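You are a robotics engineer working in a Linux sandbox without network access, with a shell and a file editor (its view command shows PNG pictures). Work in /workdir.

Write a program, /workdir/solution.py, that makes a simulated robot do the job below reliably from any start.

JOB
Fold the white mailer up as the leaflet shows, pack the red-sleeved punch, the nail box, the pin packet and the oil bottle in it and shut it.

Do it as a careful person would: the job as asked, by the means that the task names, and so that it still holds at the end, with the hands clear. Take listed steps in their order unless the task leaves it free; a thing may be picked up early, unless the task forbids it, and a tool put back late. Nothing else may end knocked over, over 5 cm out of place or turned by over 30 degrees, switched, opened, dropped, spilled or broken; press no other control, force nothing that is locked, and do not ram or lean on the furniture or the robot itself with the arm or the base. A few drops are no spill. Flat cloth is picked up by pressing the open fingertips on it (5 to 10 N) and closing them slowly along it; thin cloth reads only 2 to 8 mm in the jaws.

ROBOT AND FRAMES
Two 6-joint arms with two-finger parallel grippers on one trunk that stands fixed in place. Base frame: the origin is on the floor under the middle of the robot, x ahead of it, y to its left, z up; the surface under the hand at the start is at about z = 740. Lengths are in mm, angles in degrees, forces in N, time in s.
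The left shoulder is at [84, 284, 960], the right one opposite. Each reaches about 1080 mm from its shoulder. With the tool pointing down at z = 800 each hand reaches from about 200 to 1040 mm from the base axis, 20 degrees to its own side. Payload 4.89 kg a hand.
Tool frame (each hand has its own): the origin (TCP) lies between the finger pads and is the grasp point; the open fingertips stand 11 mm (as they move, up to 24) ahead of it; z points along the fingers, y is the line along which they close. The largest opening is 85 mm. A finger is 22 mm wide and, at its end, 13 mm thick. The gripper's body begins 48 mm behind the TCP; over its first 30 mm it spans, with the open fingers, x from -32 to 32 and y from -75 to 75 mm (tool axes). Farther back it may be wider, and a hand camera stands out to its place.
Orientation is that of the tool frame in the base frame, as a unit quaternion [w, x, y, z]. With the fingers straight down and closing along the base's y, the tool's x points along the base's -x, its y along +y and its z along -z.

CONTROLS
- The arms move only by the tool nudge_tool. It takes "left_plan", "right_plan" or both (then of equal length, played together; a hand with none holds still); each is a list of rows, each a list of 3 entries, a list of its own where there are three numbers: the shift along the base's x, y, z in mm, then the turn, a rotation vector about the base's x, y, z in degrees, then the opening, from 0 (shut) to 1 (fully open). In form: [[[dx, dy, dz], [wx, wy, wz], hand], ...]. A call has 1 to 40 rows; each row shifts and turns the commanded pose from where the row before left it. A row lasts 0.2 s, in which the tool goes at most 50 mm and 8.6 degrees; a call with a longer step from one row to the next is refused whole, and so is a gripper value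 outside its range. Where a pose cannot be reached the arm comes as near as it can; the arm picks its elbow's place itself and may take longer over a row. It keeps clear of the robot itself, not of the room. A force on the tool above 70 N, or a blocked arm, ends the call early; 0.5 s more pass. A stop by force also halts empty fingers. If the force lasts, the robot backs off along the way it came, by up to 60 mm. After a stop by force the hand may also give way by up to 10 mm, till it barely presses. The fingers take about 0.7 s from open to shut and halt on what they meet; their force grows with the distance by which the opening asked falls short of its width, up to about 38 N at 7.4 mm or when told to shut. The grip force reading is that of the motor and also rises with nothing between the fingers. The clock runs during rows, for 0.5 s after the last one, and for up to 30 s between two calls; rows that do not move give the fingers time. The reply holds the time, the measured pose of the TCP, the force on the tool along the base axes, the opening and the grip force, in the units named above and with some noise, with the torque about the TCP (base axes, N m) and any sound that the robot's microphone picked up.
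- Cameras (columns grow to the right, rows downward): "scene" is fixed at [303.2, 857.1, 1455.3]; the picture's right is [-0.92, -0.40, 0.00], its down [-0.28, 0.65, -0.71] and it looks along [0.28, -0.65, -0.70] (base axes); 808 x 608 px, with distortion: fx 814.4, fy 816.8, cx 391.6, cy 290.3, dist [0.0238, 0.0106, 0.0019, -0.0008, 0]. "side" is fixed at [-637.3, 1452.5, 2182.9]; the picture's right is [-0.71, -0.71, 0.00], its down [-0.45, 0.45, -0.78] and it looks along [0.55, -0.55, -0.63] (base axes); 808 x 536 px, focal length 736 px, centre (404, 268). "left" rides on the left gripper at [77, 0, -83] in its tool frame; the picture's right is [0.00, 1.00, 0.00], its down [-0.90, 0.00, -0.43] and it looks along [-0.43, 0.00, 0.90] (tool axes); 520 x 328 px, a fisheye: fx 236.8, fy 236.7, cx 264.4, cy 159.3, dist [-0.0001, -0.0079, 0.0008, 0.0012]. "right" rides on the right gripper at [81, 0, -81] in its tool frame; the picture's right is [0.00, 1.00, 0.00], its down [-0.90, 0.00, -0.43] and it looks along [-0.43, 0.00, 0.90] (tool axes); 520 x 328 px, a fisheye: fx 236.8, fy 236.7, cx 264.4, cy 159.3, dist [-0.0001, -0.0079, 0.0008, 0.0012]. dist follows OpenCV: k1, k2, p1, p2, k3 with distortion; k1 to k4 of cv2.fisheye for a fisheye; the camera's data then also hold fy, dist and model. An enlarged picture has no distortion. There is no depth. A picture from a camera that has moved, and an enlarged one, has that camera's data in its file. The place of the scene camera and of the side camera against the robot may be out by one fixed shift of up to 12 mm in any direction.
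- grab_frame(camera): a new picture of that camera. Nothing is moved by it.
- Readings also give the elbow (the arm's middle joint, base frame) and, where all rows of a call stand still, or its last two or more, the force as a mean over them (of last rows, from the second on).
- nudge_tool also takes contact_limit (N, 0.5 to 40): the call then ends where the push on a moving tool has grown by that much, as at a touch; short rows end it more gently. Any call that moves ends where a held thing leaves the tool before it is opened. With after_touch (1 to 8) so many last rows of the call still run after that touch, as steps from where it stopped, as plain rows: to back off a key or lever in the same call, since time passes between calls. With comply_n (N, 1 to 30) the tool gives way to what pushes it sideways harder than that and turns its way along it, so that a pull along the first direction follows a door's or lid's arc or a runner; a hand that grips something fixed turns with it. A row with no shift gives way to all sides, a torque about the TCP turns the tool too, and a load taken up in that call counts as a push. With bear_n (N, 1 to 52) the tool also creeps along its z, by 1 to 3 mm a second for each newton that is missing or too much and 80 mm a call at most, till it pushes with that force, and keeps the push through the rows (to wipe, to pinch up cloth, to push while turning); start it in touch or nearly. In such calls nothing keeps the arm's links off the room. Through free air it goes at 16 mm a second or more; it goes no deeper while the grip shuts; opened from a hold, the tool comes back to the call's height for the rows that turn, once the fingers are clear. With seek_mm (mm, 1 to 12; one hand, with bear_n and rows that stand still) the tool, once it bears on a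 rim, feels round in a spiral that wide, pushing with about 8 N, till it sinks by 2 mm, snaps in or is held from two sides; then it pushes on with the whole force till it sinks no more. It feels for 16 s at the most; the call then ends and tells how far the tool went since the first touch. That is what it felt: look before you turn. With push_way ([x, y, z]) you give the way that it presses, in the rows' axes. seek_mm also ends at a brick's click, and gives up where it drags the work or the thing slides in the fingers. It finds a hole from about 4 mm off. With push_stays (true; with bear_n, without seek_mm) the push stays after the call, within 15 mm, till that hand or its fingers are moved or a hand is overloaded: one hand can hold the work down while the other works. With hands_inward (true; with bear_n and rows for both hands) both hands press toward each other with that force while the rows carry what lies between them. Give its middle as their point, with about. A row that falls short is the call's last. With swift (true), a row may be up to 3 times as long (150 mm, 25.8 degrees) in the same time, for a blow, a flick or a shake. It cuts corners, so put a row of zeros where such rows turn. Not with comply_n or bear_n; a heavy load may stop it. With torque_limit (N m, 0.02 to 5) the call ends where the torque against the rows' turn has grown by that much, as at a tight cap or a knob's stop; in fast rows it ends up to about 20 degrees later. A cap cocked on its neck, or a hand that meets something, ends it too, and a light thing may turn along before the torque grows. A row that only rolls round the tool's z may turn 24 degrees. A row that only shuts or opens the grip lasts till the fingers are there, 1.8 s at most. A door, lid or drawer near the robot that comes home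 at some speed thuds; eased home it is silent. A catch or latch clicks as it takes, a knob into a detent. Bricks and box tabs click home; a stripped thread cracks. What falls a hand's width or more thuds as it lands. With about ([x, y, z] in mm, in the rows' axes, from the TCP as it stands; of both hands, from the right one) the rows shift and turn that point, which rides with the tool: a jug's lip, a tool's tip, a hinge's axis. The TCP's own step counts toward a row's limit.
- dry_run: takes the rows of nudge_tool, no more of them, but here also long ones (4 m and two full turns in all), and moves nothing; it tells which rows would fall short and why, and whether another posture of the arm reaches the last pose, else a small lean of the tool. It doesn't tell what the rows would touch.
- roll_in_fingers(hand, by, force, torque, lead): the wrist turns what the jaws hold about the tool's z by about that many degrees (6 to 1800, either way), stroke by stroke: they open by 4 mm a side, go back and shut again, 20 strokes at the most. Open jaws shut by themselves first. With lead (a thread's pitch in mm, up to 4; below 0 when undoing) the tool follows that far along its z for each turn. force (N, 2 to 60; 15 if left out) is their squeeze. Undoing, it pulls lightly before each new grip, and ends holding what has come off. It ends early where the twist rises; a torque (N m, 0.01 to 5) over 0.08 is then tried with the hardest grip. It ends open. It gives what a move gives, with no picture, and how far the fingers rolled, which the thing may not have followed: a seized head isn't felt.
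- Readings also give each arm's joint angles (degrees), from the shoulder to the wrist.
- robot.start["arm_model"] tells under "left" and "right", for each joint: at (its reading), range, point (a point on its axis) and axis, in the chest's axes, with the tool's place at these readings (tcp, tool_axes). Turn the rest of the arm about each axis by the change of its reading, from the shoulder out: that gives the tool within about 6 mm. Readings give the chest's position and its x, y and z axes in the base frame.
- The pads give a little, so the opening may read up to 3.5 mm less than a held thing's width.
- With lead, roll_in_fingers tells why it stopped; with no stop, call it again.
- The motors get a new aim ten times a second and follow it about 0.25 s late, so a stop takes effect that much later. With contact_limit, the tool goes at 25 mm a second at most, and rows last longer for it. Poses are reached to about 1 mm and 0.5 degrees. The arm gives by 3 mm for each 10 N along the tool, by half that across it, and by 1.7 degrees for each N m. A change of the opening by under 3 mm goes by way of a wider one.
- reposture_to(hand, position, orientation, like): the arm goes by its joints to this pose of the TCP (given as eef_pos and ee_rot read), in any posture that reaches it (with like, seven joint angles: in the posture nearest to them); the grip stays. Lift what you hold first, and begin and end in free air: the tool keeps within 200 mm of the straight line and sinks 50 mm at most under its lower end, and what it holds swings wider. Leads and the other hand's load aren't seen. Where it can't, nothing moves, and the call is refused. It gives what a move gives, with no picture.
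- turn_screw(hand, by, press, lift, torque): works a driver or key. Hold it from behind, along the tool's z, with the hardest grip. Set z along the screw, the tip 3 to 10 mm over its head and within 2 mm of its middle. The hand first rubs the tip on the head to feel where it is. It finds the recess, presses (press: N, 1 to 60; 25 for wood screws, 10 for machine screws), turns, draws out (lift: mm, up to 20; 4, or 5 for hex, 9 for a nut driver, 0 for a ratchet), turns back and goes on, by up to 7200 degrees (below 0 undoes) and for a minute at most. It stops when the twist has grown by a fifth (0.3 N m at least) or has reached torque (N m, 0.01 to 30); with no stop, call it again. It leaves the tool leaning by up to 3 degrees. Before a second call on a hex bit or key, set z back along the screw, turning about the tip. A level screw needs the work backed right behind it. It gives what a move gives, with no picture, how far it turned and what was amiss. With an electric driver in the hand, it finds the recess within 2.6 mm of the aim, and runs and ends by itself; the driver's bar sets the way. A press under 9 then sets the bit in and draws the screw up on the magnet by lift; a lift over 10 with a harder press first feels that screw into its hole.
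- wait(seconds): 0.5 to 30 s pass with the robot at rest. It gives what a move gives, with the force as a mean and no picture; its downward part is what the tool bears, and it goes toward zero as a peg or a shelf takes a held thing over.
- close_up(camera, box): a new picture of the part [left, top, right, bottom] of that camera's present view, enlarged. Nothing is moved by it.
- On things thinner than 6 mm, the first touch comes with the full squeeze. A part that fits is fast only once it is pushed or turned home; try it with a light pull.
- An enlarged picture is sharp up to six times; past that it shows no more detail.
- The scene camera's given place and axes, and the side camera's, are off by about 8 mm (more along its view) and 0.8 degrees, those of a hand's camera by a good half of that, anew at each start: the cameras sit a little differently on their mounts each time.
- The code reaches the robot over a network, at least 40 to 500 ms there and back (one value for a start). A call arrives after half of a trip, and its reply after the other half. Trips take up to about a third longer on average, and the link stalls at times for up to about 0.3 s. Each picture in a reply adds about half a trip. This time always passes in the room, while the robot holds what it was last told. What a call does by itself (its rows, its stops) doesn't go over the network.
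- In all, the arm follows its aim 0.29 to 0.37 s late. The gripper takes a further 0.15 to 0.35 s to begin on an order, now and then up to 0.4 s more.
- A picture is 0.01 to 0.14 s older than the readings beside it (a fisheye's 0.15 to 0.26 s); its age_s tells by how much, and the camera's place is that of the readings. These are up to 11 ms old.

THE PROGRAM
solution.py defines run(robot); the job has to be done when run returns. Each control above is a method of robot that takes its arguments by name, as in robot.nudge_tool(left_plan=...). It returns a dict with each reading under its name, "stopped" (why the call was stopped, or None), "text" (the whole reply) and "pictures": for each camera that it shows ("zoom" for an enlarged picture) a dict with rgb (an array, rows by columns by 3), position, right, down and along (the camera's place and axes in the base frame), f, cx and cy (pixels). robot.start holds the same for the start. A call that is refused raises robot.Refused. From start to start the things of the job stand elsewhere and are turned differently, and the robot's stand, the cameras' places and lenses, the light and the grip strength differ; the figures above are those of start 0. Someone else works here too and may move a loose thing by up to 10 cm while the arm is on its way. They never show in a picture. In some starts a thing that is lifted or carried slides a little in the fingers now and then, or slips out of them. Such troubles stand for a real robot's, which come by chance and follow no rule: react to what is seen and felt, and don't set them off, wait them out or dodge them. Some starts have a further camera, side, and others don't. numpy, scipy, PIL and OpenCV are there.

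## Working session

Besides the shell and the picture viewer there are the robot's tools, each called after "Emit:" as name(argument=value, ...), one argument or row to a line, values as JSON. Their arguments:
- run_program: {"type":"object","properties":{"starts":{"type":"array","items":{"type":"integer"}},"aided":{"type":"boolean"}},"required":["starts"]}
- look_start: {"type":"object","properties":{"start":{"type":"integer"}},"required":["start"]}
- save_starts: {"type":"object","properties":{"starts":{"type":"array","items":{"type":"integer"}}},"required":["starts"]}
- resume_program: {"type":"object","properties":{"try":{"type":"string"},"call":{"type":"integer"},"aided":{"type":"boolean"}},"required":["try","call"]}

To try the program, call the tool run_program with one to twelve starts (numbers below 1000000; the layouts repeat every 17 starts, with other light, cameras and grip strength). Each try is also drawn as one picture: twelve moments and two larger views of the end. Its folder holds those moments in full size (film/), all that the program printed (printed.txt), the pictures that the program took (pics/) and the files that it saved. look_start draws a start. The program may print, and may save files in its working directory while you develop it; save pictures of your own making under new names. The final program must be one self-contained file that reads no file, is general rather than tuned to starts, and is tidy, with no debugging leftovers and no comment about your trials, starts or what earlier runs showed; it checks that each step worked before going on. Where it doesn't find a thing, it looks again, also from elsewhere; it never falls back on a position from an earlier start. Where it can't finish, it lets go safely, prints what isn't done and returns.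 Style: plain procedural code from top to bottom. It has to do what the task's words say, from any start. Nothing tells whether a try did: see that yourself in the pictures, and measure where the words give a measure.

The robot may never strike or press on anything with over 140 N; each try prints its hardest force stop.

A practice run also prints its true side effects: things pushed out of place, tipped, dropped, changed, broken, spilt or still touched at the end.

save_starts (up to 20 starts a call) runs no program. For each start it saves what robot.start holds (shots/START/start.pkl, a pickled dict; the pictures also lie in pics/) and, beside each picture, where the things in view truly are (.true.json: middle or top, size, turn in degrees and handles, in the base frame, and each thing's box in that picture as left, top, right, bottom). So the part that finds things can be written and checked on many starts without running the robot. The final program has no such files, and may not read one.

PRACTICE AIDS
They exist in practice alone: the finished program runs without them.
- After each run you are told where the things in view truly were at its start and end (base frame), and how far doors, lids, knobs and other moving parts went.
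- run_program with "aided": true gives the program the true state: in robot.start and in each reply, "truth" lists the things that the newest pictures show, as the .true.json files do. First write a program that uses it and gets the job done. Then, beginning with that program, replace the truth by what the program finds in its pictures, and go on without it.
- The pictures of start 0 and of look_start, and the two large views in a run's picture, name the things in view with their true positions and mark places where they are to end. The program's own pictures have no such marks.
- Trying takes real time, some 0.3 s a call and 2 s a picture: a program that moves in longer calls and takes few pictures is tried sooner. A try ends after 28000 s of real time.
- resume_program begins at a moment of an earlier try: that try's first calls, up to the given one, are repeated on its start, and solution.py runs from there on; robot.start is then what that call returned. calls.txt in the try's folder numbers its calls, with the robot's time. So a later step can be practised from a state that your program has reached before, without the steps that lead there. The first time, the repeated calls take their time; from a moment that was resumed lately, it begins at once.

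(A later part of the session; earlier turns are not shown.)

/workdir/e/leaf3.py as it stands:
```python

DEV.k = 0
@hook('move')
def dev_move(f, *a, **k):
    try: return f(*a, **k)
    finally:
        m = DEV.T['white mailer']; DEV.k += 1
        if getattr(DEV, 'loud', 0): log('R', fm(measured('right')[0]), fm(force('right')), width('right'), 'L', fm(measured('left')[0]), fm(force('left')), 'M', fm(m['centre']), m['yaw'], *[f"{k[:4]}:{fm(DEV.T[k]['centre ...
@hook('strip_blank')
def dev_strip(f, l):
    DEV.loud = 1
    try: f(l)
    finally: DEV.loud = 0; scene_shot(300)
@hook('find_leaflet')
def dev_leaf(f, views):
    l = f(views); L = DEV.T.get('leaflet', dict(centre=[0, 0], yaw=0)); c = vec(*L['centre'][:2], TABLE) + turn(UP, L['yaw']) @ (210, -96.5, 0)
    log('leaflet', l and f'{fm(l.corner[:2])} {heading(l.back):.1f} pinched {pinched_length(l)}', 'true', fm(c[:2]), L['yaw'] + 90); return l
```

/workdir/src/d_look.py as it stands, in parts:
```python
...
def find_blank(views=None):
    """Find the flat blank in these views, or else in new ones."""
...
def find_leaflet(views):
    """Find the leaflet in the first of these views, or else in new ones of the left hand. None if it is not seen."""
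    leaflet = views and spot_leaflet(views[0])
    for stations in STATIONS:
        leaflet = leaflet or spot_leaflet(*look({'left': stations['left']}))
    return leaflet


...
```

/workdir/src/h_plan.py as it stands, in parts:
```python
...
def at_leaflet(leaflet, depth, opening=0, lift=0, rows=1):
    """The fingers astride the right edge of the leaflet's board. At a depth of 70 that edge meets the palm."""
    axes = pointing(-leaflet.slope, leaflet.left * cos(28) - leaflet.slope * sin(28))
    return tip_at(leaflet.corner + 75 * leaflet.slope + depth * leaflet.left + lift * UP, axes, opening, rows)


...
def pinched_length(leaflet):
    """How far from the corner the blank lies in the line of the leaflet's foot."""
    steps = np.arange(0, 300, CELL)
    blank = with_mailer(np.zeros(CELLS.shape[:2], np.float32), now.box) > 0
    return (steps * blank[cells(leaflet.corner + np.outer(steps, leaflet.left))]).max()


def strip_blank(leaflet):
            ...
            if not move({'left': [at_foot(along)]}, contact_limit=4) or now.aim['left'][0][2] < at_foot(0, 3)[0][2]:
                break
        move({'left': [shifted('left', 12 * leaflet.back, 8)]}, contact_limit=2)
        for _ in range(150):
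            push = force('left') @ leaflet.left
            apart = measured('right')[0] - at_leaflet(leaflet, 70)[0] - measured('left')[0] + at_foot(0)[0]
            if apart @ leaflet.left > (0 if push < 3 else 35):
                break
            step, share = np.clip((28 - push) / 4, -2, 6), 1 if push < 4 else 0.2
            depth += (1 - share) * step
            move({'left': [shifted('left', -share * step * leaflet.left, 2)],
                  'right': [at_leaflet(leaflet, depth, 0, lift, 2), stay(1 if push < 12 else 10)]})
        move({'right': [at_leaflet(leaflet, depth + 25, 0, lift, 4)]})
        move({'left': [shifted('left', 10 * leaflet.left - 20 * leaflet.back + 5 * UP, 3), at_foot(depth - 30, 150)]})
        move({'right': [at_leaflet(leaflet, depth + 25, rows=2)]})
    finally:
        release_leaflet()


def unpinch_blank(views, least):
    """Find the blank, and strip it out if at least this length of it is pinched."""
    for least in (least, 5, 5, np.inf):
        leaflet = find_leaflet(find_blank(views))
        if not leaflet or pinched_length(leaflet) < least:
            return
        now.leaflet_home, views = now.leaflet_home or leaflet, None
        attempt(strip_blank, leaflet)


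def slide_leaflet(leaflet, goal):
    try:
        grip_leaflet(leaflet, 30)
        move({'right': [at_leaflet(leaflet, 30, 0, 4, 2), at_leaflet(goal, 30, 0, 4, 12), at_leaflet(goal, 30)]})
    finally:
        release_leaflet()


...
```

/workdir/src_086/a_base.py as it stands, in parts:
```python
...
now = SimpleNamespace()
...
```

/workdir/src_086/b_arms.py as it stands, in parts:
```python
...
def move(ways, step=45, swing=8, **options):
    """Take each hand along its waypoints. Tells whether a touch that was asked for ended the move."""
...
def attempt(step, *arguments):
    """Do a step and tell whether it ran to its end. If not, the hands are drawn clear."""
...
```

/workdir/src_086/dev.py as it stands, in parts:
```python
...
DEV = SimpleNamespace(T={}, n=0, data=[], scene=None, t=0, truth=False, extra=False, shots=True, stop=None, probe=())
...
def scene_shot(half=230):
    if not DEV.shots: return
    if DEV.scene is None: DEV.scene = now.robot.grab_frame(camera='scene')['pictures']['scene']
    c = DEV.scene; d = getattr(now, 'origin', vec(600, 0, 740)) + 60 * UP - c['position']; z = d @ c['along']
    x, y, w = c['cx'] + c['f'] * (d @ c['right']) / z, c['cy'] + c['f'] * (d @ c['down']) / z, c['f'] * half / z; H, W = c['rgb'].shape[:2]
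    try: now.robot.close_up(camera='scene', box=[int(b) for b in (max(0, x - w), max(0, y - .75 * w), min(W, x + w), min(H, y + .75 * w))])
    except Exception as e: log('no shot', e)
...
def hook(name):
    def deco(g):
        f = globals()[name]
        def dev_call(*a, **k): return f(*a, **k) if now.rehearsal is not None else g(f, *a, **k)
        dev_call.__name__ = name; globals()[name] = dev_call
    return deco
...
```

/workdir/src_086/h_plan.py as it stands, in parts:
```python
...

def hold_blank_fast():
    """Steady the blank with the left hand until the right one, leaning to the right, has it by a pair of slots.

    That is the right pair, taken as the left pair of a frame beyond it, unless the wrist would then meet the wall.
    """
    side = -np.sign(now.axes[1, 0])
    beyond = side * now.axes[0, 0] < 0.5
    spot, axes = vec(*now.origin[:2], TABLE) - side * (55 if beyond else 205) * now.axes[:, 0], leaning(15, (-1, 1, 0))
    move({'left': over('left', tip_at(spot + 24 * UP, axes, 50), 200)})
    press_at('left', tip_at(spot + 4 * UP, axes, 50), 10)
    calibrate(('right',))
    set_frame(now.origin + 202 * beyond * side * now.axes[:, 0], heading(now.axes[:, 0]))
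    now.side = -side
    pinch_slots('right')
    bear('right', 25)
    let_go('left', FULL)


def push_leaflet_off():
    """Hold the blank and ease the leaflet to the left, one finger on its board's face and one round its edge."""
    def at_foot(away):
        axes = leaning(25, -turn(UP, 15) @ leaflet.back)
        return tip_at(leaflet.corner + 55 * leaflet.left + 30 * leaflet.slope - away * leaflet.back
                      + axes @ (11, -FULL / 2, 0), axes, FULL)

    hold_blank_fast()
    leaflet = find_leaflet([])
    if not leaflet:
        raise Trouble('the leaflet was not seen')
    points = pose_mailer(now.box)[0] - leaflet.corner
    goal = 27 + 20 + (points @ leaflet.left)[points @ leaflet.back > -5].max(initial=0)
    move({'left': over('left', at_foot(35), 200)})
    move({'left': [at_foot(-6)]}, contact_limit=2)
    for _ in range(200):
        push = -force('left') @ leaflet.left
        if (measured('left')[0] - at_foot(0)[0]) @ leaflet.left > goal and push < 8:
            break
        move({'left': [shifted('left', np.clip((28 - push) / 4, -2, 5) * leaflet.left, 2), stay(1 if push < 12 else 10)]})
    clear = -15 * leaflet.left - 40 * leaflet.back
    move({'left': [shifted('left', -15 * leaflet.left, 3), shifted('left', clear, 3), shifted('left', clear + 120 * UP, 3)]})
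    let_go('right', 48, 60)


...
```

Emit:
run_program(
  starts=[10,15,27,32],
  aided=true,
)

```text
start 10: the program ran to its end; ended at 111 s after 51 calls; force stops 0; side effects: none; picture: runs/087_start10/film.png
truly, at the start (base frame, mm): white mailer middle [650.0, -16.0, 743.0], turned -44.0 degrees; red-sleeved punch middle [500.0, -309.0, 762.0], turned 8.0 degrees; white mailer inside top [653.0, -13.0, 745.0], turned -44.0 degrees; nail box middle [463.0, 291.0, 751.0], turned 98.0 degrees; pin packet middle [528.0, 397.0, 749.0], turned -179.0 degrees; oil bottle middle [644.0, 333.0, 749.0], turned -32.0 degrees; white mailer right front ear middle [682.0, -171.0, 745.0], turned to -0.0 degrees (shut 90.0, open 0.0); white mailer right wall top middle [774.0, -137.0, 744.0], turned to -0.5 degrees (shut 90.0, open 0.0); white mailer right inner wall middle [798.0, -160.0, 743.0], turned to -0.1 degrees (shut 90.0, open 0.0); white mailer right outer wall middle [750.0, -113.0, 744.0], turned to -1.5 degrees (shut 90.0, open 0.0); white mailer front wall middle [588.0, -80.0, 743.0], turned to 0.1 degrees (shut 90.0, open 0.0); punch rest middle [500.0, -308.0, 745.0], turned 8.0 degrees; white mailer right back ear middle [805.0, -44.0, 745.0], turned to -0.3 degrees (shut 90.0, open 0.0); leaflet middle [844.0, 379.0, 873.0], turned -91.0 degrees; white mailer left lid wing middle [689.0, 195.0, 742.0], turned to -0.0 degrees (shut 90.0, open 0.0); white mailer back wall middle [713.0, 48.0, 743.0], turned to 0.2 degrees (shut 90.0, open 0.0)
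truly, at the end (base frame, mm): white mailer middle [671.0, -91.0, 742.0], turned -40.0 degrees; red-sleeved punch middle [500.0, -309.0, 762.0], turned 8.0 degrees; white mailer inside top [674.0, -88.0, 743.0], turned -40.0 degrees; nail box middle [463.0, 291.0, 751.0], turned 98.0 degrees; pin packet middle [528.0, 397.0, 749.0], turned -179.0 degrees; oil bottle middle [644.0, 333.0, 749.0], turned -32.0 degrees; white mailer front wall middle [614.0, -159.0, 742.0], turned to 0.3 degrees (shut 90.0, open 0.0); white mailer right front ear middle [715.0, -243.0, 742.0], turned to 0.5 degrees (shut 90.0, open 0.0); white mailer right outer wall middle [778.0, -180.0, 742.0], turned to 0.4 degrees (shut 90.0, open 0.0); white mailer right wall top middle [804.0, -202.0, 742.0], turned to 1.2 degrees (shut 90.0, open 0.0); white mailer back wall middle [729.0, -22.0, 742.0], turned to -0.3 degrees (shut 90.0, open 0.0); white mailer right back ear middle [829.0, -107.0, 742.0], turned to 0.1 degrees (shut 90.0, open 0.0); white mailer right inner wall middle [830.0, -223.0, 744.0], turned to 1.3 degrees (shut 90.0, open 0.0); white mailer left front ear middle [514.0, -74.0, 742.0], turned to 0.8 degrees (shut 90.0, open 0.0); white mailer left outer wall middle [565.0, -2.0, 742.0], turned to 0.0 degrees (shut 90.0, open 0.0); anodised grip sleeve middle [435.0, 734.0, 770.0], turned -90.0 degrees
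truly, parts that move: white mailer right front ear turns from 90 (shut) to 0 (open) degrees: -0 at the start, -0 to -0 on the way, -0 at the end; white mailer right wall top turns from 90 (shut) to 0 (open) degrees: -0.5 at the start, -0.5 to -0.5 on the way, -0.5 at the end; white mailer right inner wall turns from 90 (shut) to 0 (open) degrees: -0.1 at the start, -0.1 to -0.1 on the way, -0.1 at the end; white mailer right outer wall turns from 90 (shut) to 0 (open) degrees: -1.5 at the start, -1.5 to -1.5 on the way, -1.5 at the end; white mailer front wall turns from 90 (shut) to 0 (open) degrees: 0.1 at the start, 0.1 to 0.1 on the way, 0.1 at the end; white mailer right back ear turns from 90 (shut) to 0 (open) degrees: -0.3 at the start, -0.3 to -0.3 on the way, -0.3 at the end; white mailer left lid wing turns from 90 (shut) to 0 (open) degrees: -0 at the start, -0 to -0 on the way, -0 at the end; white mailer back wall turns from 90 (shut) to 0 (open) degrees: 0.2 at the start, 0.2 to 0.2 on the way, 0.2 at the end
Stopped because enough. Not done: folding the mailer, packing the punch, packing the nail box, packing the pin packet, packing the oil bottle, shutting the lid.

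start 15: the program ran to its end; ended at 649 s after 282 calls; force stops 0; side effects: none; picture: runs/087_start15/film.png
truly, at the start (base frame, mm): white mailer middle [673.0, -43.0, 743.0], turned -116.0 degrees; red-sleeved punch middle [755.0, -332.0, 762.0], turned 172.0 degrees; white mailer inside top [676.0, -45.0, 745.0], turned -116.0 degrees; nail box middle [452.0, 122.0, 751.0], turned -111.0 degrees; pin packet middle [527.0, 29.0, 749.0], turned 101.0 degrees; oil bottle middle [641.0, 225.0, 749.0], turned 2.0 degrees; leaflet middle [861.0, 334.0, 873.0], turned -89.0 degrees; white mailer right inner wall middle [581.0, -228.0, 743.0], turned to -0.0 degrees (shut 90.0, open 0.0); white mailer left inner wall middle [764.0, 142.0, 744.0], turned to 0.9 degrees (shut 90.0, open 0.0); white mailer right wall top middle [596.0, -198.0, 743.0], turned to -0.1 degrees (shut 90.0, open 0.0); white mailer left wall top middle [750.0, 112.0, 743.0], turned to -0.0 degrees (shut 90.0, open 0.0); white mailer left front ear middle [652.0, 114.0, 742.0], turned to 0.3 degrees (shut 90.0, open 0.0); white mailer right outer wall middle [611.0, -168.0, 743.0], turned to -0.0 degrees (shut 90.0, open 0.0); white mailer left outer wall middle [734.0, 82.0, 743.0], turned to -0.0 degrees (shut 90.0, open 0.0); white mailer right back ear middle [693.0, -200.0, 745.0], turned to -0.0 degrees (shut 90.0, open 0.0); white mailer right front ear middle [536.0, -121.0, 742.0], turned to 0.1 degrees (shut 90.0, open 0.0)
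truly, at the end (base frame, mm): white mailer middle [711.0, 51.0, 743.0], turned -89.0 degrees; red-sleeved punch middle [755.0, -332.0, 762.0], turned 172.0 degrees; white mailer inside top [715.0, 51.0, 745.0], turned -89.0 degrees; nail box middle [452.0, 122.0, 751.0], turned -111.0 degrees; pin packet middle [527.0, 29.0, 749.0], turned 101.0 degrees; oil bottle middle [616.0, 238.0, 749.0], turned -2.0 degrees; white mailer right inner wall middle [714.0, -155.0, 744.0], turned to 0.4 degrees (shut 90.0, open 0.0); white mailer right wall top middle [714.0, -122.0, 743.0], turned to 0.3 degrees (shut 90.0, open 0.0); white mailer right outer wall middle [713.0, -88.0, 743.0], turned to 0.1 degrees (shut 90.0, open 0.0); white mailer right front ear middle [625.0, -82.0, 746.0], turned to 0.4 degrees (shut 90.0, open 0.0); white mailer right back ear middle [801.0, -79.0, 747.0], turned to -0.2 degrees (shut 90.0, open 0.0); white mailer right lid wing middle [889.0, -66.0, 765.0], turned to 0.5 degrees (shut 90.0, open 0.0); punch rest middle [755.0, -333.0, 745.0], turned 172.0 degrees; white mailer front wall middle [622.0, 49.0, 746.0], turned to 1.2 degrees (shut 90.0, open 0.0); anodised grip sleeve middle [485.0, 734.0, 770.0], turned -90.0 degrees; leaflet middle [765.0, 535.0, 873.0], turned -88.0 degrees
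truly, parts that move: white mailer right inner wall turns from 90 (shut) to 0 (open) degrees: -0 at the start, -0 to -0 on the way, -0 at the end; white mailer left inner wall turns from 90 (shut) to 0 (open) degrees: 0.9 at the start, 0.9 to 0.9 on the way, 0.9 at the end; white mailer right wall top turns from 90 (shut) to 0 (open) degrees: -0.1 at the start, -0.1 to -0.1 on the way, -0.1 at the end; white mailer left wall top turns from 90 (shut) to 0 (open) degrees: -0 at the start, -0 to -0 on the way, -0 at the end; white mailer left front ear turns from 90 (shut) to 0 (open) degrees: 0.3 at the start, 0.3 to 0.3 on the way, 0.3 at the end; white mailer right outer wall turns from 90 (shut) to 0 (open) degrees: -0 at the start, -0 to -0 on the way, -0 at the end; white mailer left outer wall turns from 90 (shut) to 0 (open) degrees: -0 at the start, -0 to -0 on the way, -0 at the end; white mailer right back ear turns from 90 (shut) to 0 (open) degrees: -0 at the start, -0 to -0 on the way, -0 at the end
strip_blank: a pose was out of reach
strip_blank: a pose was out of reach
slide_blank_off: the left hand missed the slots
strip_blank: a pose was out of reach
strip_blank: a pose was out of reach
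strip_blank: a pose was out of reach
Stopped because enough. Not done: folding the mailer, packing the punch, packing the nail box, packing the pin packet, packing the oil bottle, shutting the lid.

start 27: the program ran to its end; ended at 215 s after 91 calls; force stops 0; side effects: none; picture: runs/087_start27/film.png
truly, at the start (base frame, mm): white mailer middle [650.0, -16.0, 743.0], turned -44.0 degrees; red-sleeved punch middle [500.0, -309.0, 762.0], turned 8.0 degrees; white mailer inside top [653.0, -13.0, 745.0], turned -44.0 degrees; nail box middle [463.0, 291.0, 751.0], turned 98.0 degrees; pin packet middle [528.0, 397.0, 749.0], turned -179.0 degrees; oil bottle middle [644.0, 333.0, 749.0], turned -32.0 degrees; leaflet middle [844.0, 379.0, 873.0], turned -91.0 degrees; white mailer front wall middle [588.0, -80.0, 743.0], turned to 0.1 degrees (shut 90.0, open 0.0); white mailer right front ear middle [682.0, -171.0, 745.0], turned to -0.0 degrees (shut 90.0, open 0.0); white mailer left lid wing middle [689.0, 195.0, 742.0], turned to -0.0 degrees (shut 90.0, open 0.0); white mailer left front ear middle [495.0, 12.0, 742.0], turned to 0.9 degrees (shut 90.0, open 0.0); punch rest middle [500.0, -308.0, 745.0], turned 8.0 degrees; white mailer right outer wall middle [749.0, -113.0, 744.0], turned to -1.5 degrees (shut 90.0, open 0.0); white mailer left back ear middle [618.0, 139.0, 742.0], turned to 0.7 degrees (shut 90.0, open 0.0); white mailer left outer wall middle [550.0, 81.0, 742.0], turned to 0.8 degrees (shut 90.0, open 0.0); white mailer right wall top middle [774.0, -137.0, 744.0], turned to -0.5 degrees (shut 90.0, open 0.0)
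truly, at the end (base frame, mm): white mailer middle [607.0, -107.0, 742.0], turned -31.0 degrees; red-sleeved punch middle [500.0, -309.0, 762.0], turned 8.0 degrees; white mailer inside top [609.0, -103.0, 743.0], turned -31.0 degrees; nail box middle [463.0, 291.0, 751.0], turned 98.0 degrees; pin packet middle [528.0, 397.0, 749.0], turned -179.0 degrees; oil bottle middle [644.0, 333.0, 749.0], turned -32.0 degrees; white mailer right outer wall middle [726.0, -177.0, 742.0], turned to -0.0 degrees (shut 90.0, open 0.0); white mailer right wall top middle [756.0, -195.0, 742.0], turned to 0.4 degrees (shut 90.0, open 0.0); white mailer right back ear middle [765.0, -97.0, 742.0], turned to 0.8 degrees (shut 90.0, open 0.0); white mailer right front ear middle [675.0, -249.0, 742.0], turned to 0.3 degrees (shut 90.0, open 0.0); white mailer right inner wall middle [784.0, -212.0, 742.0], turned to 0.2 degrees (shut 90.0, open 0.0); white mailer front wall middle [561.0, -183.0, 742.0], turned to 0.2 degrees (shut 90.0, open 0.0); white mailer back wall middle [653.0, -29.0, 742.0], turned to -0.2 degrees (shut 90.0, open 0.0); white mailer right lid wing middle [801.0, -14.0, 742.0], turned to 0.2 degrees (shut 90.0, open 0.0); white mailer lid middle [697.0, 46.0, 742.0], turned to 0.2 degrees (shut 90.0, open 0.0); anodised grip sleeve middle [435.0, 734.0, 770.0], turned -90.0 degrees
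truly, parts that move: white mailer front wall turns from 90 (shut) to 0 (open) degrees: 0.1 at the start, 0.1 to 0.1 on the way, 0.1 at the end; white mailer right front ear turns from 90 (shut) to 0 (open) degrees: -0 at the start, -0 to -0 on the way, -0 at the end; white mailer left lid wing turns from 90 (shut) to 0 (open) degrees: -0 at the start, -0 to -0 on the way, -0 at the end; white mailer left front ear turns from 90 (shut) to 0 (open) degrees: 0.9 at the start, 0.9 to 0.9 on the way, 0.9 at the end; white mailer right outer wall turns from 90 (shut) to 0 (open) degrees: -1.5 at the start, -1.5 to -1.5 on the way, -1.5 at the end; white mailer left back ear turns from 90 (shut) to 0 (open) degrees: 0.7 at the start, 0.7 to 0.7 on the way, 0.7 at the end; white mailer left outer wall turns from 90 (shut) to 0 (open) degrees: 0.8 at the start, 0.8 to 0.8 on the way, 0.8 at the end; white mailer right wall top turns from 90 (shut) to 0 (open) degrees: -0.5 at the start, -0.5 to -0.5 on the way, -0.5 at the end
strip_blank: a pose was out of reach
Stopped because enough. Not done: folding the mailer, packing the punch, packing the nail box, packing the pin packet, packing the oil bottle, shutting the lid.

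start 32: the program ran to its end; ended at 245 s after 102 calls; force stops 0; side effects: none; picture: runs/087_start32/film.png
truly, at the start (base frame, mm): white mailer middle [673.0, -43.0, 743.0], turned -116.0 degrees; red-sleeved punch middle [755.0, -332.0, 762.0], turned 172.0 degrees; white mailer inside top [676.0, -45.0, 745.0], turned -116.0 degrees; nail box middle [452.0, 122.0, 751.0], turned -111.0 degrees; pin packet middle [527.0, 29.0, 749.0], turned 101.0 degrees; oil bottle middle [641.0, 225.0, 749.0], turned 1.0 degrees; leaflet middle [861.0, 334.0, 873.0], turned -89.0 degrees; white mailer right inner wall middle [581.0, -228.0, 743.0], turned to -0.0 degrees (shut 90.0, open 0.0); white mailer right wall top middle [596.0, -198.0, 743.0], turned to -0.1 degrees (shut 90.0, open 0.0); white mailer right front ear middle [535.0, -122.0, 742.0], turned to 0.1 degrees (shut 90.0, open 0.0); white mailer right outer wall middle [611.0, -168.0, 743.0], turned to -0.0 degrees (shut 90.0, open 0.0); white mailer left inner wall middle [764.0, 141.0, 744.0], turned to 0.8 degrees (shut 90.0, open 0.0); white mailer right back ear middle [693.0, -200.0, 745.0], turned to -0.0 degrees (shut 90.0, open 0.0); white mailer left front ear middle [652.0, 113.0, 742.0], turned to 0.3 degrees (shut 90.0, open 0.0); white mailer left wall top middle [750.0, 112.0, 743.0], turned to -0.0 degrees (shut 90.0, open 0.0); white mailer front wall middle [593.0, -4.0, 742.0], turned to 1.5 degrees (shut 90.0, open 0.0)
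truly, at the end (base frame, mm): white mailer middle [656.0, -120.0, 743.0], turned -95.0 degrees; red-sleeved punch middle [755.0, -333.0, 762.0], turned 172.0 degrees; white mailer inside top [660.0, -120.0, 744.0], turned -95.0 degrees; nail box middle [452.0, 122.0, 751.0], turned -111.0 degrees; pin packet middle [527.0, 29.0, 749.0], turned 101.0 degrees; oil bottle middle [641.0, 225.0, 749.0], turned 1.0 degrees; white mailer back wall middle [746.0, -128.0, 743.0], turned to -0.4 degrees (shut 90.0, open 0.0); white mailer right outer wall middle [643.0, -258.0, 745.0], turned to 2.3 degrees (shut 90.0, open 0.0); white mailer right back ear middle [732.0, -259.0, 744.0], turned to -0.1 degrees (shut 90.0, open 0.0); white mailer front wall middle [567.0, -111.0, 743.0], turned to 1.1 degrees (shut 90.0, open 0.0); white mailer right wall top middle [640.0, -292.0, 747.0], turned to 0.4 degrees (shut 90.0, open 0.0); white mailer right front ear middle [556.0, -242.0, 745.0], turned to 0.7 degrees (shut 90.0, open 0.0); white mailer lid middle [833.0, -137.0, 743.0], turned to 0.4 degrees (shut 90.0, open 0.0); white mailer right inner wall middle [637.0, -325.0, 749.0], turned to 0.3 degrees (shut 90.0, open 0.0); white mailer left outer wall middle [669.0, 19.0, 742.0], turned to 0.5 degrees (shut 90.0, open 0.0); white mailer left back ear middle [757.0, 3.0, 742.0], turned to 1.3 degrees (shut 90.0, open 0.0)
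truly, parts that move: white mailer right inner wall turns from 90 (shut) to 0 (open) degrees: -0 at the start, -0 to -0 on the way, -0 at the end; white mailer right wall top turns from 90 (shut) to 0 (open) degrees: -0.1 at the start, -0.1 to -0.1 on the way, -0.1 at the end; white mailer right front ear turns from 90 (shut) to 0 (open) degrees: 0.1 at the start, 0.1 to 0.1 on the way, 0.1 at the end; white mailer right outer wall turns from 90 (shut) to 0 (open) degrees: -0 at the start, -0 to -0 on the way, -0 at the end; white mailer left inner wall turns from 90 (shut) to 0 (open) degrees: 0.8 at the start, 0.8 to 0.8 on the way, 0.8 at the end; white mailer right back ear turns from 90 (shut) to 0 (open) degrees: -0 at the start, -0 to -0 on the way, -0 at the end; white mailer left front ear turns from 90 (shut) to 0 (open) degrees: 0.3 at the start, 0.3 to 0.3 on the way, 0.3 at the end; white mailer left wall top turns from 90 (shut) to 0 (open) degrees: -0 at the start, -0 to -0 on the way, -0 at the end
strip_blank: a pose was out of reach
Stopped because enough. Not done: folding the mailer, packing the punch, packing the nail box, packing the pin packet, packing the oil bottle, shutting the lid.
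```

```bash
cd /workdir; for s in 10 27 15 32; do echo == $s; grep -v ' R ' runs/087_start$s/log.txt | cut -c1-230; done
```

```text
== 10
0 0s find at 648,-18 -44.3 err 0.5,-2.8,7.5 -0.3  [0.99 2.5]
0 0s leaflet 741,179 -2.3 pinched 35 true 744,171 -1.0
6 22s    * strip_blank:1515 row 3 (left hand): the force on the tool changed by as much as was as
34 78s find at 667,-93 -40.1 err -1.7,-3.8,8.5 -0.1  [1.00 2.7]
34 78s leaflet 747,245 0.8 pinched 0 true 744,249 0.0
43 100s calibrate at 671,-91 -39.8 err -0.0,0.4,0.5 0.2  [1.00 0.4]
49 109s things punch 469,-312 m2.1 h32 err -4.2,1.0 -1 | nail box 464,290 m1.7 h22 err -0.8,-1.3 -2 | pin packet 527,396 m2.8 h18 err 0.7,0.7 -179 | oil bottle 635,339 m4.6 h18 err -0.9,-0.1 -1
51 109s PRINT Stopped because enough. Not done: folding the mailer, packing the punch, packing the nail box, packing the pin packet, packing the oil bottle, shutting the lid.
== 27
0 0s find at 646,-13 -44.5 err -5.3,-0.6,3.0 -0.5  [0.99 2.6]
2 8s leaflet 744,185 -0.8 pinched 35 true 744,171 -1.0
8 25s    * strip_blank:1515 row 3 (left hand): the force on the tool changed by as much as was as
40 106s    * strip_blank:1525  right hand out of reach, approached as far as the arm can: row 2 (row 2: joint 3 at its end (1 is at the shoulder); short by 7.0 mm and 0.0 degrees)
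43 110s PRINT strip_blank: a pose was out of reach
49 122s find at 701,-49 -31.0 err -5.5,-0.4,5.8 0.0  [1.00 2.8]
49 122s leaflet 741,248 1.5 pinched 0 true 742,248 1.0
58 143s calibrate at 705,-51 -30.7 err -0.6,-0.6,0.2 0.3  [1.00 0.4]
64 151s things punch 472,-310 m2.6 h32 err -1.4,2.9 0 | nail box 463,288 m1.8 h22 err -2.7,0.1 2 | pin packet 526,395 m3.0 h18 err 1.8,2.2 -179 | oil bottle 634,337 m4.2 h18 err -0.6,-1.7 -1
74 185s find at 605,-107 -30.7 err -1.9,-0.6,-0.0 0.3  [1.00 0.7]
74 185s leaflet 735,242 0.8 pinched 0 true 742,248 1.0
83 205s calibrate at 607,-106 -30.7 err -0.4,0.7,0.2 0.3  [1.00 0.4]
89 213s things punch 470,-312 m2.3 h32 err -3.5,1.5 -1 | nail box 464,291 m2.1 h22 err -0.2,-1.4 2 | pin packet 528,397 m3.0 h18 err 0.3,0.1 -178 | oil bottle 635,339 m3.6 h18 err -0.8,0.4 -2
91 213s PRINT Stopped because enough. Not done: folding the mailer, packing the punch, packing the nail box, packing the pin packet, packing the oil bottle, shutting the lid.
== 15
0 0s find at 676,-46 -116.2 err 1.5,4.1,-1.2 -0.2  [0.98 2.4]
0 0s leaflet 771,116 0.8 pinched 60 true 768,122 1.0
6 21s    * strip_blank:1515 row 3 (left hand): the force on the tool changed by as much as was as
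72 203s    * strip_blank:1525  right hand out of reach, approached as far as the arm can: row 2 (row 2: joint 3 at its end (1 is at the shoulder); short by 5.0 mm and 0.0 degrees)
75 208s PRINT strip_blank: a pose was out of reach
81 219s find at 731,-18 -97.2 err 4.3,1.3,3.2 -0.2 ba=0/22 [0.84 2.8]
81 219s leaflet 732,206 -3.7 pinched 15 true 770,203 3.0
87 242s    * strip_blank:1515 row 4 (left hand): the force on the tool changed by as much as was as
112 286s find at 725,30 -95.8 err 4.7,-0.3,2.8 0.2 ba=0/20 [0.81 2.8]
112 286s leaflet 723,248 -3.7 pinched 20 true 728,268 -5.0
118 308s    * strip_blank:1515 row 3 (left hand): the force on the tool changed by as much as was as
136 342s    * strip_blank:1523  right hand out of reach, approached as far as the arm can: row 1 (row 1: joint 3 at its end (1 is at the shoulder); short by 4.0 mm and 0.0 degrees)
138 346s PRINT strip_blank: a pose was out of reach
144 358s find at 741,43 -91.4 err 6.1,1.7,3.7 0.6 ba=0/23 [0.81 2.9]
144 358s leaflet 717,272 -3.0 pinched 10 true 723,281 -3.0
162 394s calibrate at 739,48 -91.5 err 0.6,-0.1,4.3 0.5  [0.86 0.5] [0.88 0.5] [0.86 0.5] [0.99 0.4]
168 402s things punch 787,-333 m2.4 h32 err -4.3,-3.6 0 | nail box 453,123 m1.6 h22 err -0.8,0.3 -180 | pin packet 527,31 m2.9 h18 err 1.9,-0.7 -1 | oil bottle 630,226 m2.8 h18 err -0.8,-0.9 6
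173 419s PRINT slide_blank_off: the left hand missed the slots
178 428s find at 736,49 -90.2 err -0.7,-1.5,3.2 0.8 ba=0/23 [0.82 0.8]
178 428s leaflet 711,275 -3.0 pinched 10 true 723,281 -3.0
184 448s    * strip_blank:1515 row 4 (left hand): the force on the tool changed by as much as was as
198 473s    * strip_blank:1523  right hand out of reach, approached as far as the arm can: row 2 (row 2: joint 3 at its end (1 is at the shoulder); short by 3.0 mm and 0.0 degrees)
200 479s PRINT strip_blank: a pose was out of reach
206 490s find at 719,40 -92.7 err -0.1,-1.5,3.7 0.3 ba=0/18 [0.81 0.8]
206 490s leaflet 708,263 1.5 pinched 10 true 712,271 1.0
212 511s    * strip_blank:1515 row 2 (left hand): the force on the tool changed by as much as was as
228 540s    * strip_blank:1523  right hand out of reach, approached as far as the arm can: row 1 (row 1: joint 3 at its end (1 is at the shoulder); short by 4.0 mm and 0.0 degrees)
230 545s PRINT strip_blank: a pose was out of reach
236 556s find at 717,65 -87.0 err 1.0,-2.6,4.0 -0.0 ba=0/16 [0.84 0.8]
236 556s leaflet 681,287 1.5 pinched 15 true 686,296 1.0
242 578s    * strip_blank:1515 row 4 (left hand): the force on the tool changed by as much as was as
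257 605s    * strip_blank:1525  right hand out of reach, approached as far as the arm can: row 3 (row 3: joint 3 at its end (1 is at the shoulder); short by 7.0 mm and 0.0 degrees)
259 609s PRINT strip_blank: a pose was out of reach
265 620s find at 708,50 -88.9 err 0.8,-2.7,1.7 0.1 ba=0/13 [0.86 0.8]
265 620s leaflet 672,311 3.0 pinched 0 true 676,322 2.0
274 639s calibrate at 711,51 -88.8 err 0.4,-0.0,0.1 0.2  [0.99 0.4]
280 647s things punch 787,-333 m2.7 h32 err -5.2,-3.2 2 | nail box 454,119 m1.7 h22 err 2.1,2.5 -179 | pin packet 528,28 m2.8 h18 err -1.7,-0.8 -2 | oil bottle 605,236 m2.2 h18 err -0.4,-1.9 1
282 647s PRINT Stopped because enough. Not done: folding the mailer, packing the punch, packing the nail box, packing the pin packet, packing the oil bottle, shutting the lid.
== 32
0 0s find at 669,-44 -116.4 err 2.5,-3.2,2.9 -0.4  [0.99 2.5]
0 0s leaflet 765,122 0.8 pinched 55 true 768,122 1.0
6 22s    * strip_blank:1515 row 5 (left hand): the force on the tool changed by as much as was as
36 76s find at 694,0 -110.7 err 1.1,-6.0,3.3 0.3  [1.00 2.8]
36 76s leaflet 756,179 0.0 pinched 50 true 762,180 0.0
42 98s    * strip_blank:1515 row 4 (left hand): the force on the tool changed by as much as was as
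77 195s    * strip_blank:1525  right hand out of reach, approached as far as the arm can: row 1 (row 1: joint 3 at its end (1 is at the shoulder); short by 5.0 mm and 0.0 degrees)
79 198s PRINT strip_blank: a pose was out of reach
85 211s find at 652,-118 -95.3 err -1.3,-4.2,5.3 -0.3  [0.99 2.7]
85 211s leaflet 750,227 3.0 pinched 0 true 756,226 3.0
94 233s calibrate at 656,-119 -95.4 err -0.7,-0.1,0.3 -0.4  [0.99 0.4]
100 242s things punch 785,-334 m2.0 h32 err -2.5,-2.7 1 | nail box 451,121 m1.7 h22 err 0.8,-0.8 -180 | pin packet 526,30 m2.4 h18 err 1.4,1.0 -1 | oil bottle 628,225 m3.4 h18 err -3.3,0.1 0
102 242s PRINT Stopped because enough. Not done: folding the mailer, packing the punch, packing the nail box, packing the pin packet, packing the oil bottle, shutting the lid.
```

```bash
cd /workdir; for s in 10 27 32; do echo == $s; grep ' R ' runs/087_start$s/log.txt | cut -c1-150 | awk 'NR<8 || NR%3==0'; done
```

```text
== 10
1 9s R 775,110,816 0,0,0 64.4 L 683,294,910 -0,-0,-1 M 658,-5,744 -43.0 lid:778,125,745 leaf:845,392,873
2 15s R 783,222,816 0,0,2 3.7 L 683,293,909 -0,0,-0 M 662,-1,745 -41.0 lid:779,132,746 leaf:843,398,874
3 16s R 783,220,820 0,0,0 3.3 L 683,294,909 0,0,-0 M 664,-3,750 -41.0 lid:780,131,752 leaf:842,398,877
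4 18s R 783,220,821 -1,-0,-0 3.3 L 713,279,812 -0,-0,-1 M 668,-5,750 -40.0 lid:782,130,753 leaf:842,397,877
5 20s R 783,220,821 1,0,-1 3.3 L 727,275,768 -2,1,2 M 676,-7,750 -39.0 lid:786,131,753 leaf:841,397,877
6 22s R 785,220,821 2,1,-0 3.3 L 727,275,768 -2,0,0 M 681,-9,751 -38.0 lid:789,132,753 leaf:842,397,877
7 23s R 784,220,821 2,0,-1 3.3 L 726,269,767 -2,-0,1 M 687,-10,751 -36.0 lid:792,133,754 leaf:842,397,877
9 26s R 783,220,821 2,1,-3 3.3 L 728,256,769 -1,1,-1 M 698,-12,753 -34.0 lid:797,135,756 leaf:841,399,878
12 31s R 783,223,824 -3,-8,-2 3.3 L 727,246,771 3,7,-3 M 697,-17,756 -34.0 left:527,99,742 lid:797,130,760 leaf:839,401,878
15 35s R 784,231,822 -5,-14,-1 4.6 L 727,244,769 3,14,-3 M 714,-19,759 -30.0 left:537,85,742 lid:804,134,763 leaf:837,409,877
18 42s R 786,240,825 -7,-14,1 4.1 L 729,242,770 1,14,2 M 715,-20,761 -30.0 left:538,83,741 lid:804,133,766 leaf:838,414,878
21 52s R 784,250,825 -8,-16,3 4.1 L 730,241,770 4,18,0 M 719,-21,765 -30.0 left:541,80,742 lid:806,133,769 leaf:837,424,879
24 62s R 784,261,821 -1,0,1 3.4 L 726,232,769 1,-0,0 M 671,-91,742 -40.0 left:513,41,743 lid:785,45,742 leaf:836,434,880
27 67s R 784,284,822 -1,-2,0 3.4 L 682,283,910 -0,-0,-0 M 671,-91,742 -40.0 left:513,41,743 lid:785,45,742 leaf:838,459,881
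== 27
3 13s R 779,116,815 0,0,-1 64.4 L 682,297,910 1,1,-0 M 659,0,745 -42.0 lid:778,132,746 leaf:845,398,873
4 19s R 782,231,815 2,0,5 3.1 L 682,297,910 0,-0,-0 M 673,1,745 -39.0 lid:786,139,746 leaf:842,405,874
5 20s R 783,229,820 0,-1,-0 3.1 L 682,297,910 -0,-1,-1 M 678,-2,750 -39.0 lid:788,137,753 leaf:840,404,878
6 21s R 783,229,820 -1,-0,1 3.1 L 713,284,810 -0,-0,-0 M 684,-4,751 -37.0 lid:791,138,754 leaf:839,405,878
7 24s R 783,229,820 0,1,-2 3.1 L 727,279,767 -1,0,-0 M 695,-6,753 -35.0 lid:796,140,756 leaf:839,405,878
8 25s R 785,231,820 -0,2,-2 3.1 L 729,279,768 -1,-0,-1 M 698,-8,755 -34.0 lid:797,139,758 leaf:839,405,878
9 27s R 785,230,820 0,-1,-2 3.1 L 730,273,767 -1,0,0 M 698,-9,754 -34.0 lid:797,138,757 leaf:839,405,878
11 29s R 784,228,821 -0,-1,2 3.1 L 728,261,768 0,-0,-1 M 689,-10,754 -37.0 left:524,112,742 lid:794,132,758 leaf:839,404,879
14 34s R 784,226,822 1,-4,0 3.1 L 729,246,768 -1,6,0 M 683,-15,756 -38.0 left:522,112,742 lid:792,125,760 leaf:837,404,880
17 38s R 785,236,823 -3,-10,-4 3.1 L 730,244,768 2,12,1 M 712,-18,759 -31.0 left:537,89,742 lid:804,134,763 leaf:835,413,879
20 46s R 785,245,823 -4,-16,3 3.1 L 730,243,768 2,11,0 M 714,-19,761 -31.0 left:538,85,741 lid:804,135,766 leaf:837,420,879
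23 53s R 784,253,824 -8,-20,5 3.1 L 731,242,769 5,16,-1 M 719,-19,765 -30.0 left:541,82,742 lid:806,135,770 leaf:838,427,879
26 63s R 784,259,823 -12,-17,-2 3.1 L 731,242,768 4,19,0 M 719,-21,766 -30.0 left:541,81,742 lid:806,134,771 leaf:839,433,880
29 72s R 785,264,824 -10,-20,-1 3.1 L 730,240,768 3,21,3 M 719,-21,766 -30.0 left:542,81,742 lid:806,134,772 leaf:838,438,880
32 82s R 785,267,825 -7,-19,9 3.1 L 731,241,767 5,21,-1 M 720,-21,769 -30.0 left:543,80,742 lid:807,133,774 leaf:838,442,881
35 92s R 787,270,826 -8,-23,4 3.1 L 731,241,767 2,25,3 M 722,-20,773 -29.0 left:545,79,742 lid:808,135,779 leaf:838,446,882
38 101s R 786,271,825 -8,-22,8 3.1 L 730,238,769 6,24,-3 M 722,-22,773 -30.0 left:545,79,742 lid:808,133,779 leaf:838,447,882
41 110s R 809,169,971 0,0,-0 30.3 L 728,231,768 -0,1,0 M 706,-51,742 -31.0 left:528,55,743 lid:796,101,742 leaf:834,459,873
== 32
1 10s R 803,59,816 0,-0,0 64.2 L 700,253,912 -0,0,0 M 675,-41,743 -116.0 left:767,144,743 lid:834,-120,744 leaf:866,335,873
2 15s R 804,165,814 1,-0,1 2.9 L 700,253,912 -0,-0,-0 M 674,-38,744 -116.0 left:764,148,744 lid:834,-115,746 leaf:860,339,874
3 16s R 805,166,819 0,0,-2 2.9 L 700,253,912 -0,-0,-0 M 677,-39,747 -116.0 left:766,147,749 lid:837,-115,754 leaf:857,341,880
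4 18s R 804,165,821 0,-0,-2 2.9 L 734,241,811 0,-1,-0 M 678,-40,748 -116.0 left:767,146,750 lid:838,-117,754 leaf:858,340,880
5 20s R 804,166,822 0,-0,-3 2.9 L 745,238,769 0,-1,0 M 679,-41,748 -115.0 left:767,146,750 lid:839,-116,755 leaf:857,340,879
6 22s R 805,166,822 1,-0,-2 2.9 L 749,237,769 -1,1,-1 M 679,-40,748 -116.0 left:768,146,750 lid:839,-117,754 leaf:858,340,879
7 24s R 805,166,821 0,1,-2 2.9 L 748,230,770 -0,0,-1 M 679,-40,748 -115.0 left:768,146,750 lid:839,-117,753 leaf:858,340,879
9 27s R 805,166,821 1,0,-2 2.9 L 748,218,770 -1,-0,0 M 680,-41,748 -115.0 left:768,145,750 lid:841,-117,753 leaf:857,340,879
12 32s R 804,164,821 2,-5,-4 2.9 L 750,200,770 -0,5,2 M 687,-46,749 -114.0 left:770,143,752 lid:849,-117,757 leaf:854,340,880
15 38s R 807,170,822 0,-16,-2 3.5 L 749,203,770 -1,16,4 M 699,-45,751 -111.0 left:773,148,752 lid:864,-108,762 leaf:851,348,881
18 48s R 804,181,820 -2,-6,-6 3.5 L 749,197,773 1,4,7 M 699,-34,752 -111.0 left:774,158,750 lid:864,-98,770 leaf:850,357,880
21 52s R 806,190,820 1,-5,-6 3.5 L 749,188,771 -2,4,7 M 700,-24,753 -112.0 left:777,167,750 lid:863,-90,773 leaf:851,367,880
24 57s R 804,191,820 -1,-4,-7 3.5 L 749,170,774 1,4,7 M 700,-25,753 -112.0 left:777,167,750 lid:864,-90,772 leaf:850,368,880
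27 62s R 805,193,820 3,-6,-6 3.0 L 747,150,774 -0,2,8 M 702,-25,754 -111.0 left:776,167,750 lid:866,-88,774 leaf:852,368,880
30 67s R 804,216,817 -1,-0,1 2.9 L 700,209,912 -1,1,-0 M 701,-2,748 -111.0 left:775,191,746 lid:866,-65,763 leaf:856,390,876
38 91s R 793,225,816 0,0,-0 3.2 L 694,304,912 -0,0,1 M 687,9,744 -112.0 left:763,201,744 lid:852,-56,748 leaf:850,397,874
41 97s R 795,224,821 0,-1,-4 3.2 L 739,287,770 1,-0,0 M 696,6,748 -110.0 left:767,199,750 lid:862,-56,756 leaf:848,396,882
44 101s R 795,224,821 2,-0,-2 3.2 L 740,279,768 -2,0,-1 M 698,5,749 -110.0 left:768,199,750 lid:865,-55,758 leaf:849,396,882
47 106s R 795,224,821 -1,-0,-3 3.2 L 741,258,767 -0,1,0 M 700,5,748 -109.0 left:768,199,750 lid:867,-54,757 leaf:850,396,882
50 110s R 798,220,823 -3,-16,-2 3.2 L 741,250,768 1,14,0 M 700,1,749 -110.0 left:769,195,751 lid:867,-58,758 leaf:852,394,879
53 120s R 800,224,823 -4,-22,-2 3.2 L 741,251,768 0,21,2 M 700,3,750 -110.0 left:770,197,752 lid:867,-57,759 leaf:853,397,879
56 130s R 800,224,823 -4,-26,-0 3.4 L 742,251,770 -1,24,3 M 700,3,751 -110.0 left:770,197,753 lid:867,-57,760 leaf:855,399,878
59 140s R 798,229,826 -1,-19,3 2.9 L 742,249,767 -0,22,0 M 701,-1,754 -110.0 left:770,193,756 lid:867,-60,773 leaf:846,405,881
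62 150s R 799,233,826 -2,-22,3 2.9 L 742,247,768 0,18,0 M 701,-2,754 -110.0 left:771,192,757 lid:867,-61,774 leaf:844,410,881
65 160s R 800,241,827 -3,-18,5 3.8 L 742,247,767 3,18,-1 M 701,-2,754 -110.0 left:771,192,758 lid:867,-62,775 leaf:844,415,880
68 170s R 799,244,827 -2,-18,2 3.8 L 742,246,769 0,19,1 M 702,-4,755 -110.0 left:771,190,759 lid:867,-64,776 leaf:842,421,881
71 180s R 800,251,827 -5,-21,2 3.9 L 741,244,767 3,19,-0 M 703,-5,755 -109.0 left:772,189,759 lid:868,-64,780 leaf:843,427,881
74 190s R 795,262,824 1,-1,2 3.5 L 740,236,769 -0,0,0 M 656,-120,743 -95.0 left:676,86,742 lid:833,-137,743 leaf:840,437,880
77 195s R 796,264,823 -0,-2,3 3.5 L 739,224,768 2,-0,0 M 656,-120,743 -95.0 left:676,86,742 lid:833,-137,743 leaf:839,439,881
```

```bash
cd /workdir; cp -r src src_087; cp src_086/d_look.py src/d_look.py; python3 - <<'E'
import re
s=open('src/h_plan.py').read(); o=open('src_086/h_plan.py').read()
a=o.index('def hold_blank_fast'); b=o.index('def unpinch_blank')
s=s.replace('def unpinch_blank', o[a:b]+'def unpinch_blank')
a=s.index('def unpinch_blank'); b=s.index('def slide_leaflet')
s=s[:a]+'''def unpinch_blank(views, least):
    """Find the blank, and part it from the leaflet if at least this length of it is pinched.

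    The slots give a firm hold against a pull on a side panel, but not against one on the lid.
    """
    for least in (least, 5, 5, 5, 5, np.inf):
        leaflet = find_leaflet(find_blank(views))
        if not leaflet or pinched_length(leaflet) < least:
            return
        now.leaflet_home, views = now.leaflet_home or leaflet, None
        if (leaflet.corner - now.origin) @ now.axes[:, 1] > 120:
            attempt(strip_blank, leaflet)
        else:
            attempt(push_leaflet_off)


'''+s[b:]
s=s.replace("1 if push < 4 else 0.2","1 if push < 4 else 0.4")
s=s.replace("""        move({'right': [at_leaflet(leaflet, depth + 25, 0, lift, 4)]})
""","").replace("at_leaflet(leaflet, depth + 25, rows=2)","at_leaflet(leaflet, depth, rows=2)")
s=s.replace("goal = 27 + 20 + (points","goal = 55 + (points")
open('src/h_plan.py','w').write(s)
E
cat >> e/leaf3.py <<'E'
@hook('push_leaflet_off')
def dev_push(f):
    DEV.loud = 1
    try: f()
    finally: DEV.loud = 0; scene_shot(300)
E
./mk2 src/dev.py e/leaf3.py; for s in 15 32; do grep -v ' R ' runs/086_start$s/log.txt | cut -c1-200; done
```

```text
1873 solution.py
0 0s find at 676,-46 -116.2 err 1.5,4.1,-1.2 -0.2  [0.98 2.4]
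0 0s leaflet 771,116 0.8 pinched 60 true 768,122 1.0
2 10s    * press_at:267 row 1 (left hand): the force on the tool changed by as much as was as
9 26s calibrate at 677,-41 -115.9 err 0.3,-0.0,-0.1 0.1  [0.99 1.0]
17 49s leaflet 768,122 -4.5 pinched 55 true 768,122 1.0
19 55s    * push_leaflet_off:1511 row 1 (left hand): the force on the tool changed by as much as was as
77 213s PRINT push_leaflet_off: the right hand lost its hold
83 227s find at 675,-28 -111.8 err 2.0,-1.1,4.8 0.2  [1.00 0.7]
83 227s leaflet 741,188 -6.8 pinched 10 true 748,193 -6.0
85 235s    * press_at:267 row 1 (left hand): the force on the tool changed by as much as was as
92 251s calibrate at 678,-28 -111.6 err 0.7,-0.0,-0.1 0.4  [1.00 1.0]
100 273s leaflet 744,185 -7.5 pinched 15 true 748,193 -6.0
102 278s    * push_leaflet_off:1511 row 1 (left hand): the force on the tool changed by as much as was as
127 332s find at 675,-24 -111.5 err -0.2,-0.9,2.6 0.5  [1.00 0.7]
127 332s leaflet 741,215 -7.5 pinched 0 true 748,193 -6.0
136 350s calibrate at 677,-24 -111.6 err -1.1,0.3,-0.0 0.4  [1.00 0.4]
142 358s things punch 786,-334 m1.7 h32 err -4.0,-2.6 -1 | nail box 454,122 m1.6 h22 err -0.6,1.5 -180 | pin packet 529,29 m2.9 h18 err -0.1,-2.0 -1 | oil bottle 631,224 m2.4 h18 err 0.2,-1.0 2
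152 388s find at 676,-131 -111.4 err -0.8,-1.0,2.8 -0.4  [0.99 0.7]
152 388s leaflet 741,215 -7.5 pinched 0 true 748,193 -6.0
161 406s calibrate at 678,-131 -111.2 err -1.7,0.5,0.1 -0.2  [1.00 0.4]
167 414s things punch 782,-350 m1.6 h32 err -3.8,-2.4 0 | nail box 453,121 m1.8 h22 err 0.3,1.5 -180 | pin packet 527,30 m3.0 h18 err 1.2,-0.7 -1 | oil bottle 630,225 m4.0 h18 err -1.3,0.4 -3
167 414s place 570,-20
167 414s place 570,-20
167 414s place 590,-20
167 414s shift oil bottle 670,255 120
169 424s   spot oil bottle 630,225 m3.3 h18 err -1.3,0.4 1
176 439s shift nail box 460,300 60
178 444s   spot nail box 450,122 m2.1 h22 err 1.0,-1.4 -179
185 461s shift pin packet 625,345 120
187 468s   spot pin packet 526,29 m2.2 h18 err -0.3,1.0 0
197 487s look at 678,-131 -111.2 err -1.6,0.4,-0.1 -0.2  [1.00 0.6]
207 519s look at 570,-17 -89.7 err -0.5,1.4,-0.5 0.3  [1.00 0.6]
210 522s leaflet 738,215 -7.5 pinched 0 true 746,221 -8.0
215 540s leaflet 768,113 0.8 pinched 15 true 773,116 1.0
218 544s PRINT Stopped because enough. Not done: folding the mailer, packing the punch, packing the nail box, packing the pin packet, packing the oil bottle, shutting the lid.
0 0s find at 669,-44 -116.4 err 2.5,-3.2,2.9 -0.4  [0.99 2.5]
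0 0s leaflet 765,122 0.8 pinched 55 true 768,122 1.0
9 28s calibrate at 675,-42 -116.0 err 1.9,-0.8,0.1 -0.0  [0.99 1.0]
17 53s leaflet 765,131 -5.2 pinched 45 true 768,122 1.0
19 59s    * push_leaflet_off:1511 row 1 (left hand): the force on the tool changed by as much as was as
73 227s    * push_leaflet_off:1516 row 12 (right hand): the held thing left the tool; the commanded pose
75 227s PRINT push_leaflet_off: the right hand lost its hold
81 240s find at 675,-35 -114.2 err 0.3,-3.1,5.4 -0.2  [1.00 0.7]
81 240s leaflet 753,182 -5.2 pinched 10 true 760,181 -5.0
83 251s    * press_at:267 row 1 (left hand): the force on the tool changed by as much as was as
90 268s calibrate at 678,-38 -114.1 err 1.7,0.1,0.1 -0.1  [0.99 1.0]
98 294s leaflet 762,191 -6.0 pinched 0 true 760,181 -5.0
100 300s    * push_leaflet_off:1511 row 1 (left hand): the force on the tool changed by as much as was as
121 356s find at 674,-33 -114.1 err 0.7,-2.8,0.5 -0.1  [1.00 0.7]
121 356s leaflet 756,209 -6.0 pinched 0 true 760,181 -5.0
130 378s calibrate at 677,-35 -114.1 err 0.8,0.3,0.2 -0.1  [1.00 0.4]
136 387s things punch 785,-335 m1.7 h32 err -3.1,-1.0 -1 | nail box 452,122 m1.6 h22 err 0.2,-0.1 -179 | pin packet 527,29 m2.4 h18 err 0.3,0.4 -2 | oil bottle 630,223 m2.5 h18 err -0.6,-2.1 3
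146 420s find at 676,-142 -114.3 err 0.2,-2.3,4.6 -0.3  [1.00 0.7]
146 420s leaflet 756,203 -6.0 pinched 0 true 760,181 -5.0
155 440s calibrate at 678,-143 -114.3 err 0.0,0.1,0.3 -0.3  [1.00 0.4]
161 449s things punch 780,-369 m1.6 h32 err -2.7,-0.4 0 | nail box 451,121 m1.6 h22 err 1.0,-0.4 -180 | pin packet 525,30 m2.8 h18 err 1.0,1.3 -1 | oil bottle 629,224 m3.7 h18 err -2.2,-0.6 -3
161 449s place 570,-20
161 449s place 570,-20
161 449s place 590,-20
161 449s shift oil bottle 670,255 120
163 459s   spot oil bottle 632,224 m2.9 h18 err 0.5,-0.9 1
170 475s shift nail box 460,300 60
172 480s   spot nail box 452,121 m2.1 h22 err 0.7,0.1 -179
175 488s PRINT shift_thing: the left hand missed the nail box
177 493s shift nail box 460,300 60
179 496s   spot nail box 530,111 m2.0 h22 err 0.6,-3.0 -180
181 504s   spot nail box 535,111 m2.9 h22 err -1.6,1.2 -180
188 521s shift pin packet 625,345 120
190 528s   spot pin packet 526,29 m2.1 h18 err 0.3,0.9 0
200 550s look at 678,-143 -114.3 err -0.2,-0.6,-0.1 -0.3  [1.00 0.6]
210 593s look at 570,-18 -90.2 err 0.2,0.7,-0.4 -0.2  [0.99 0.6]
213 597s leaflet 753,203 -6.0 pinched 0 true 756,211 -7.0
218 616s leaflet 762,125 0.0 pinched 5 true 764,123 0.0
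221 620s PRINT Stopped because enough. Not done: folding the mailer, packing the punch, packing the nail box, packing the pin packet, packing the oil bottle, shutting the lid.
```

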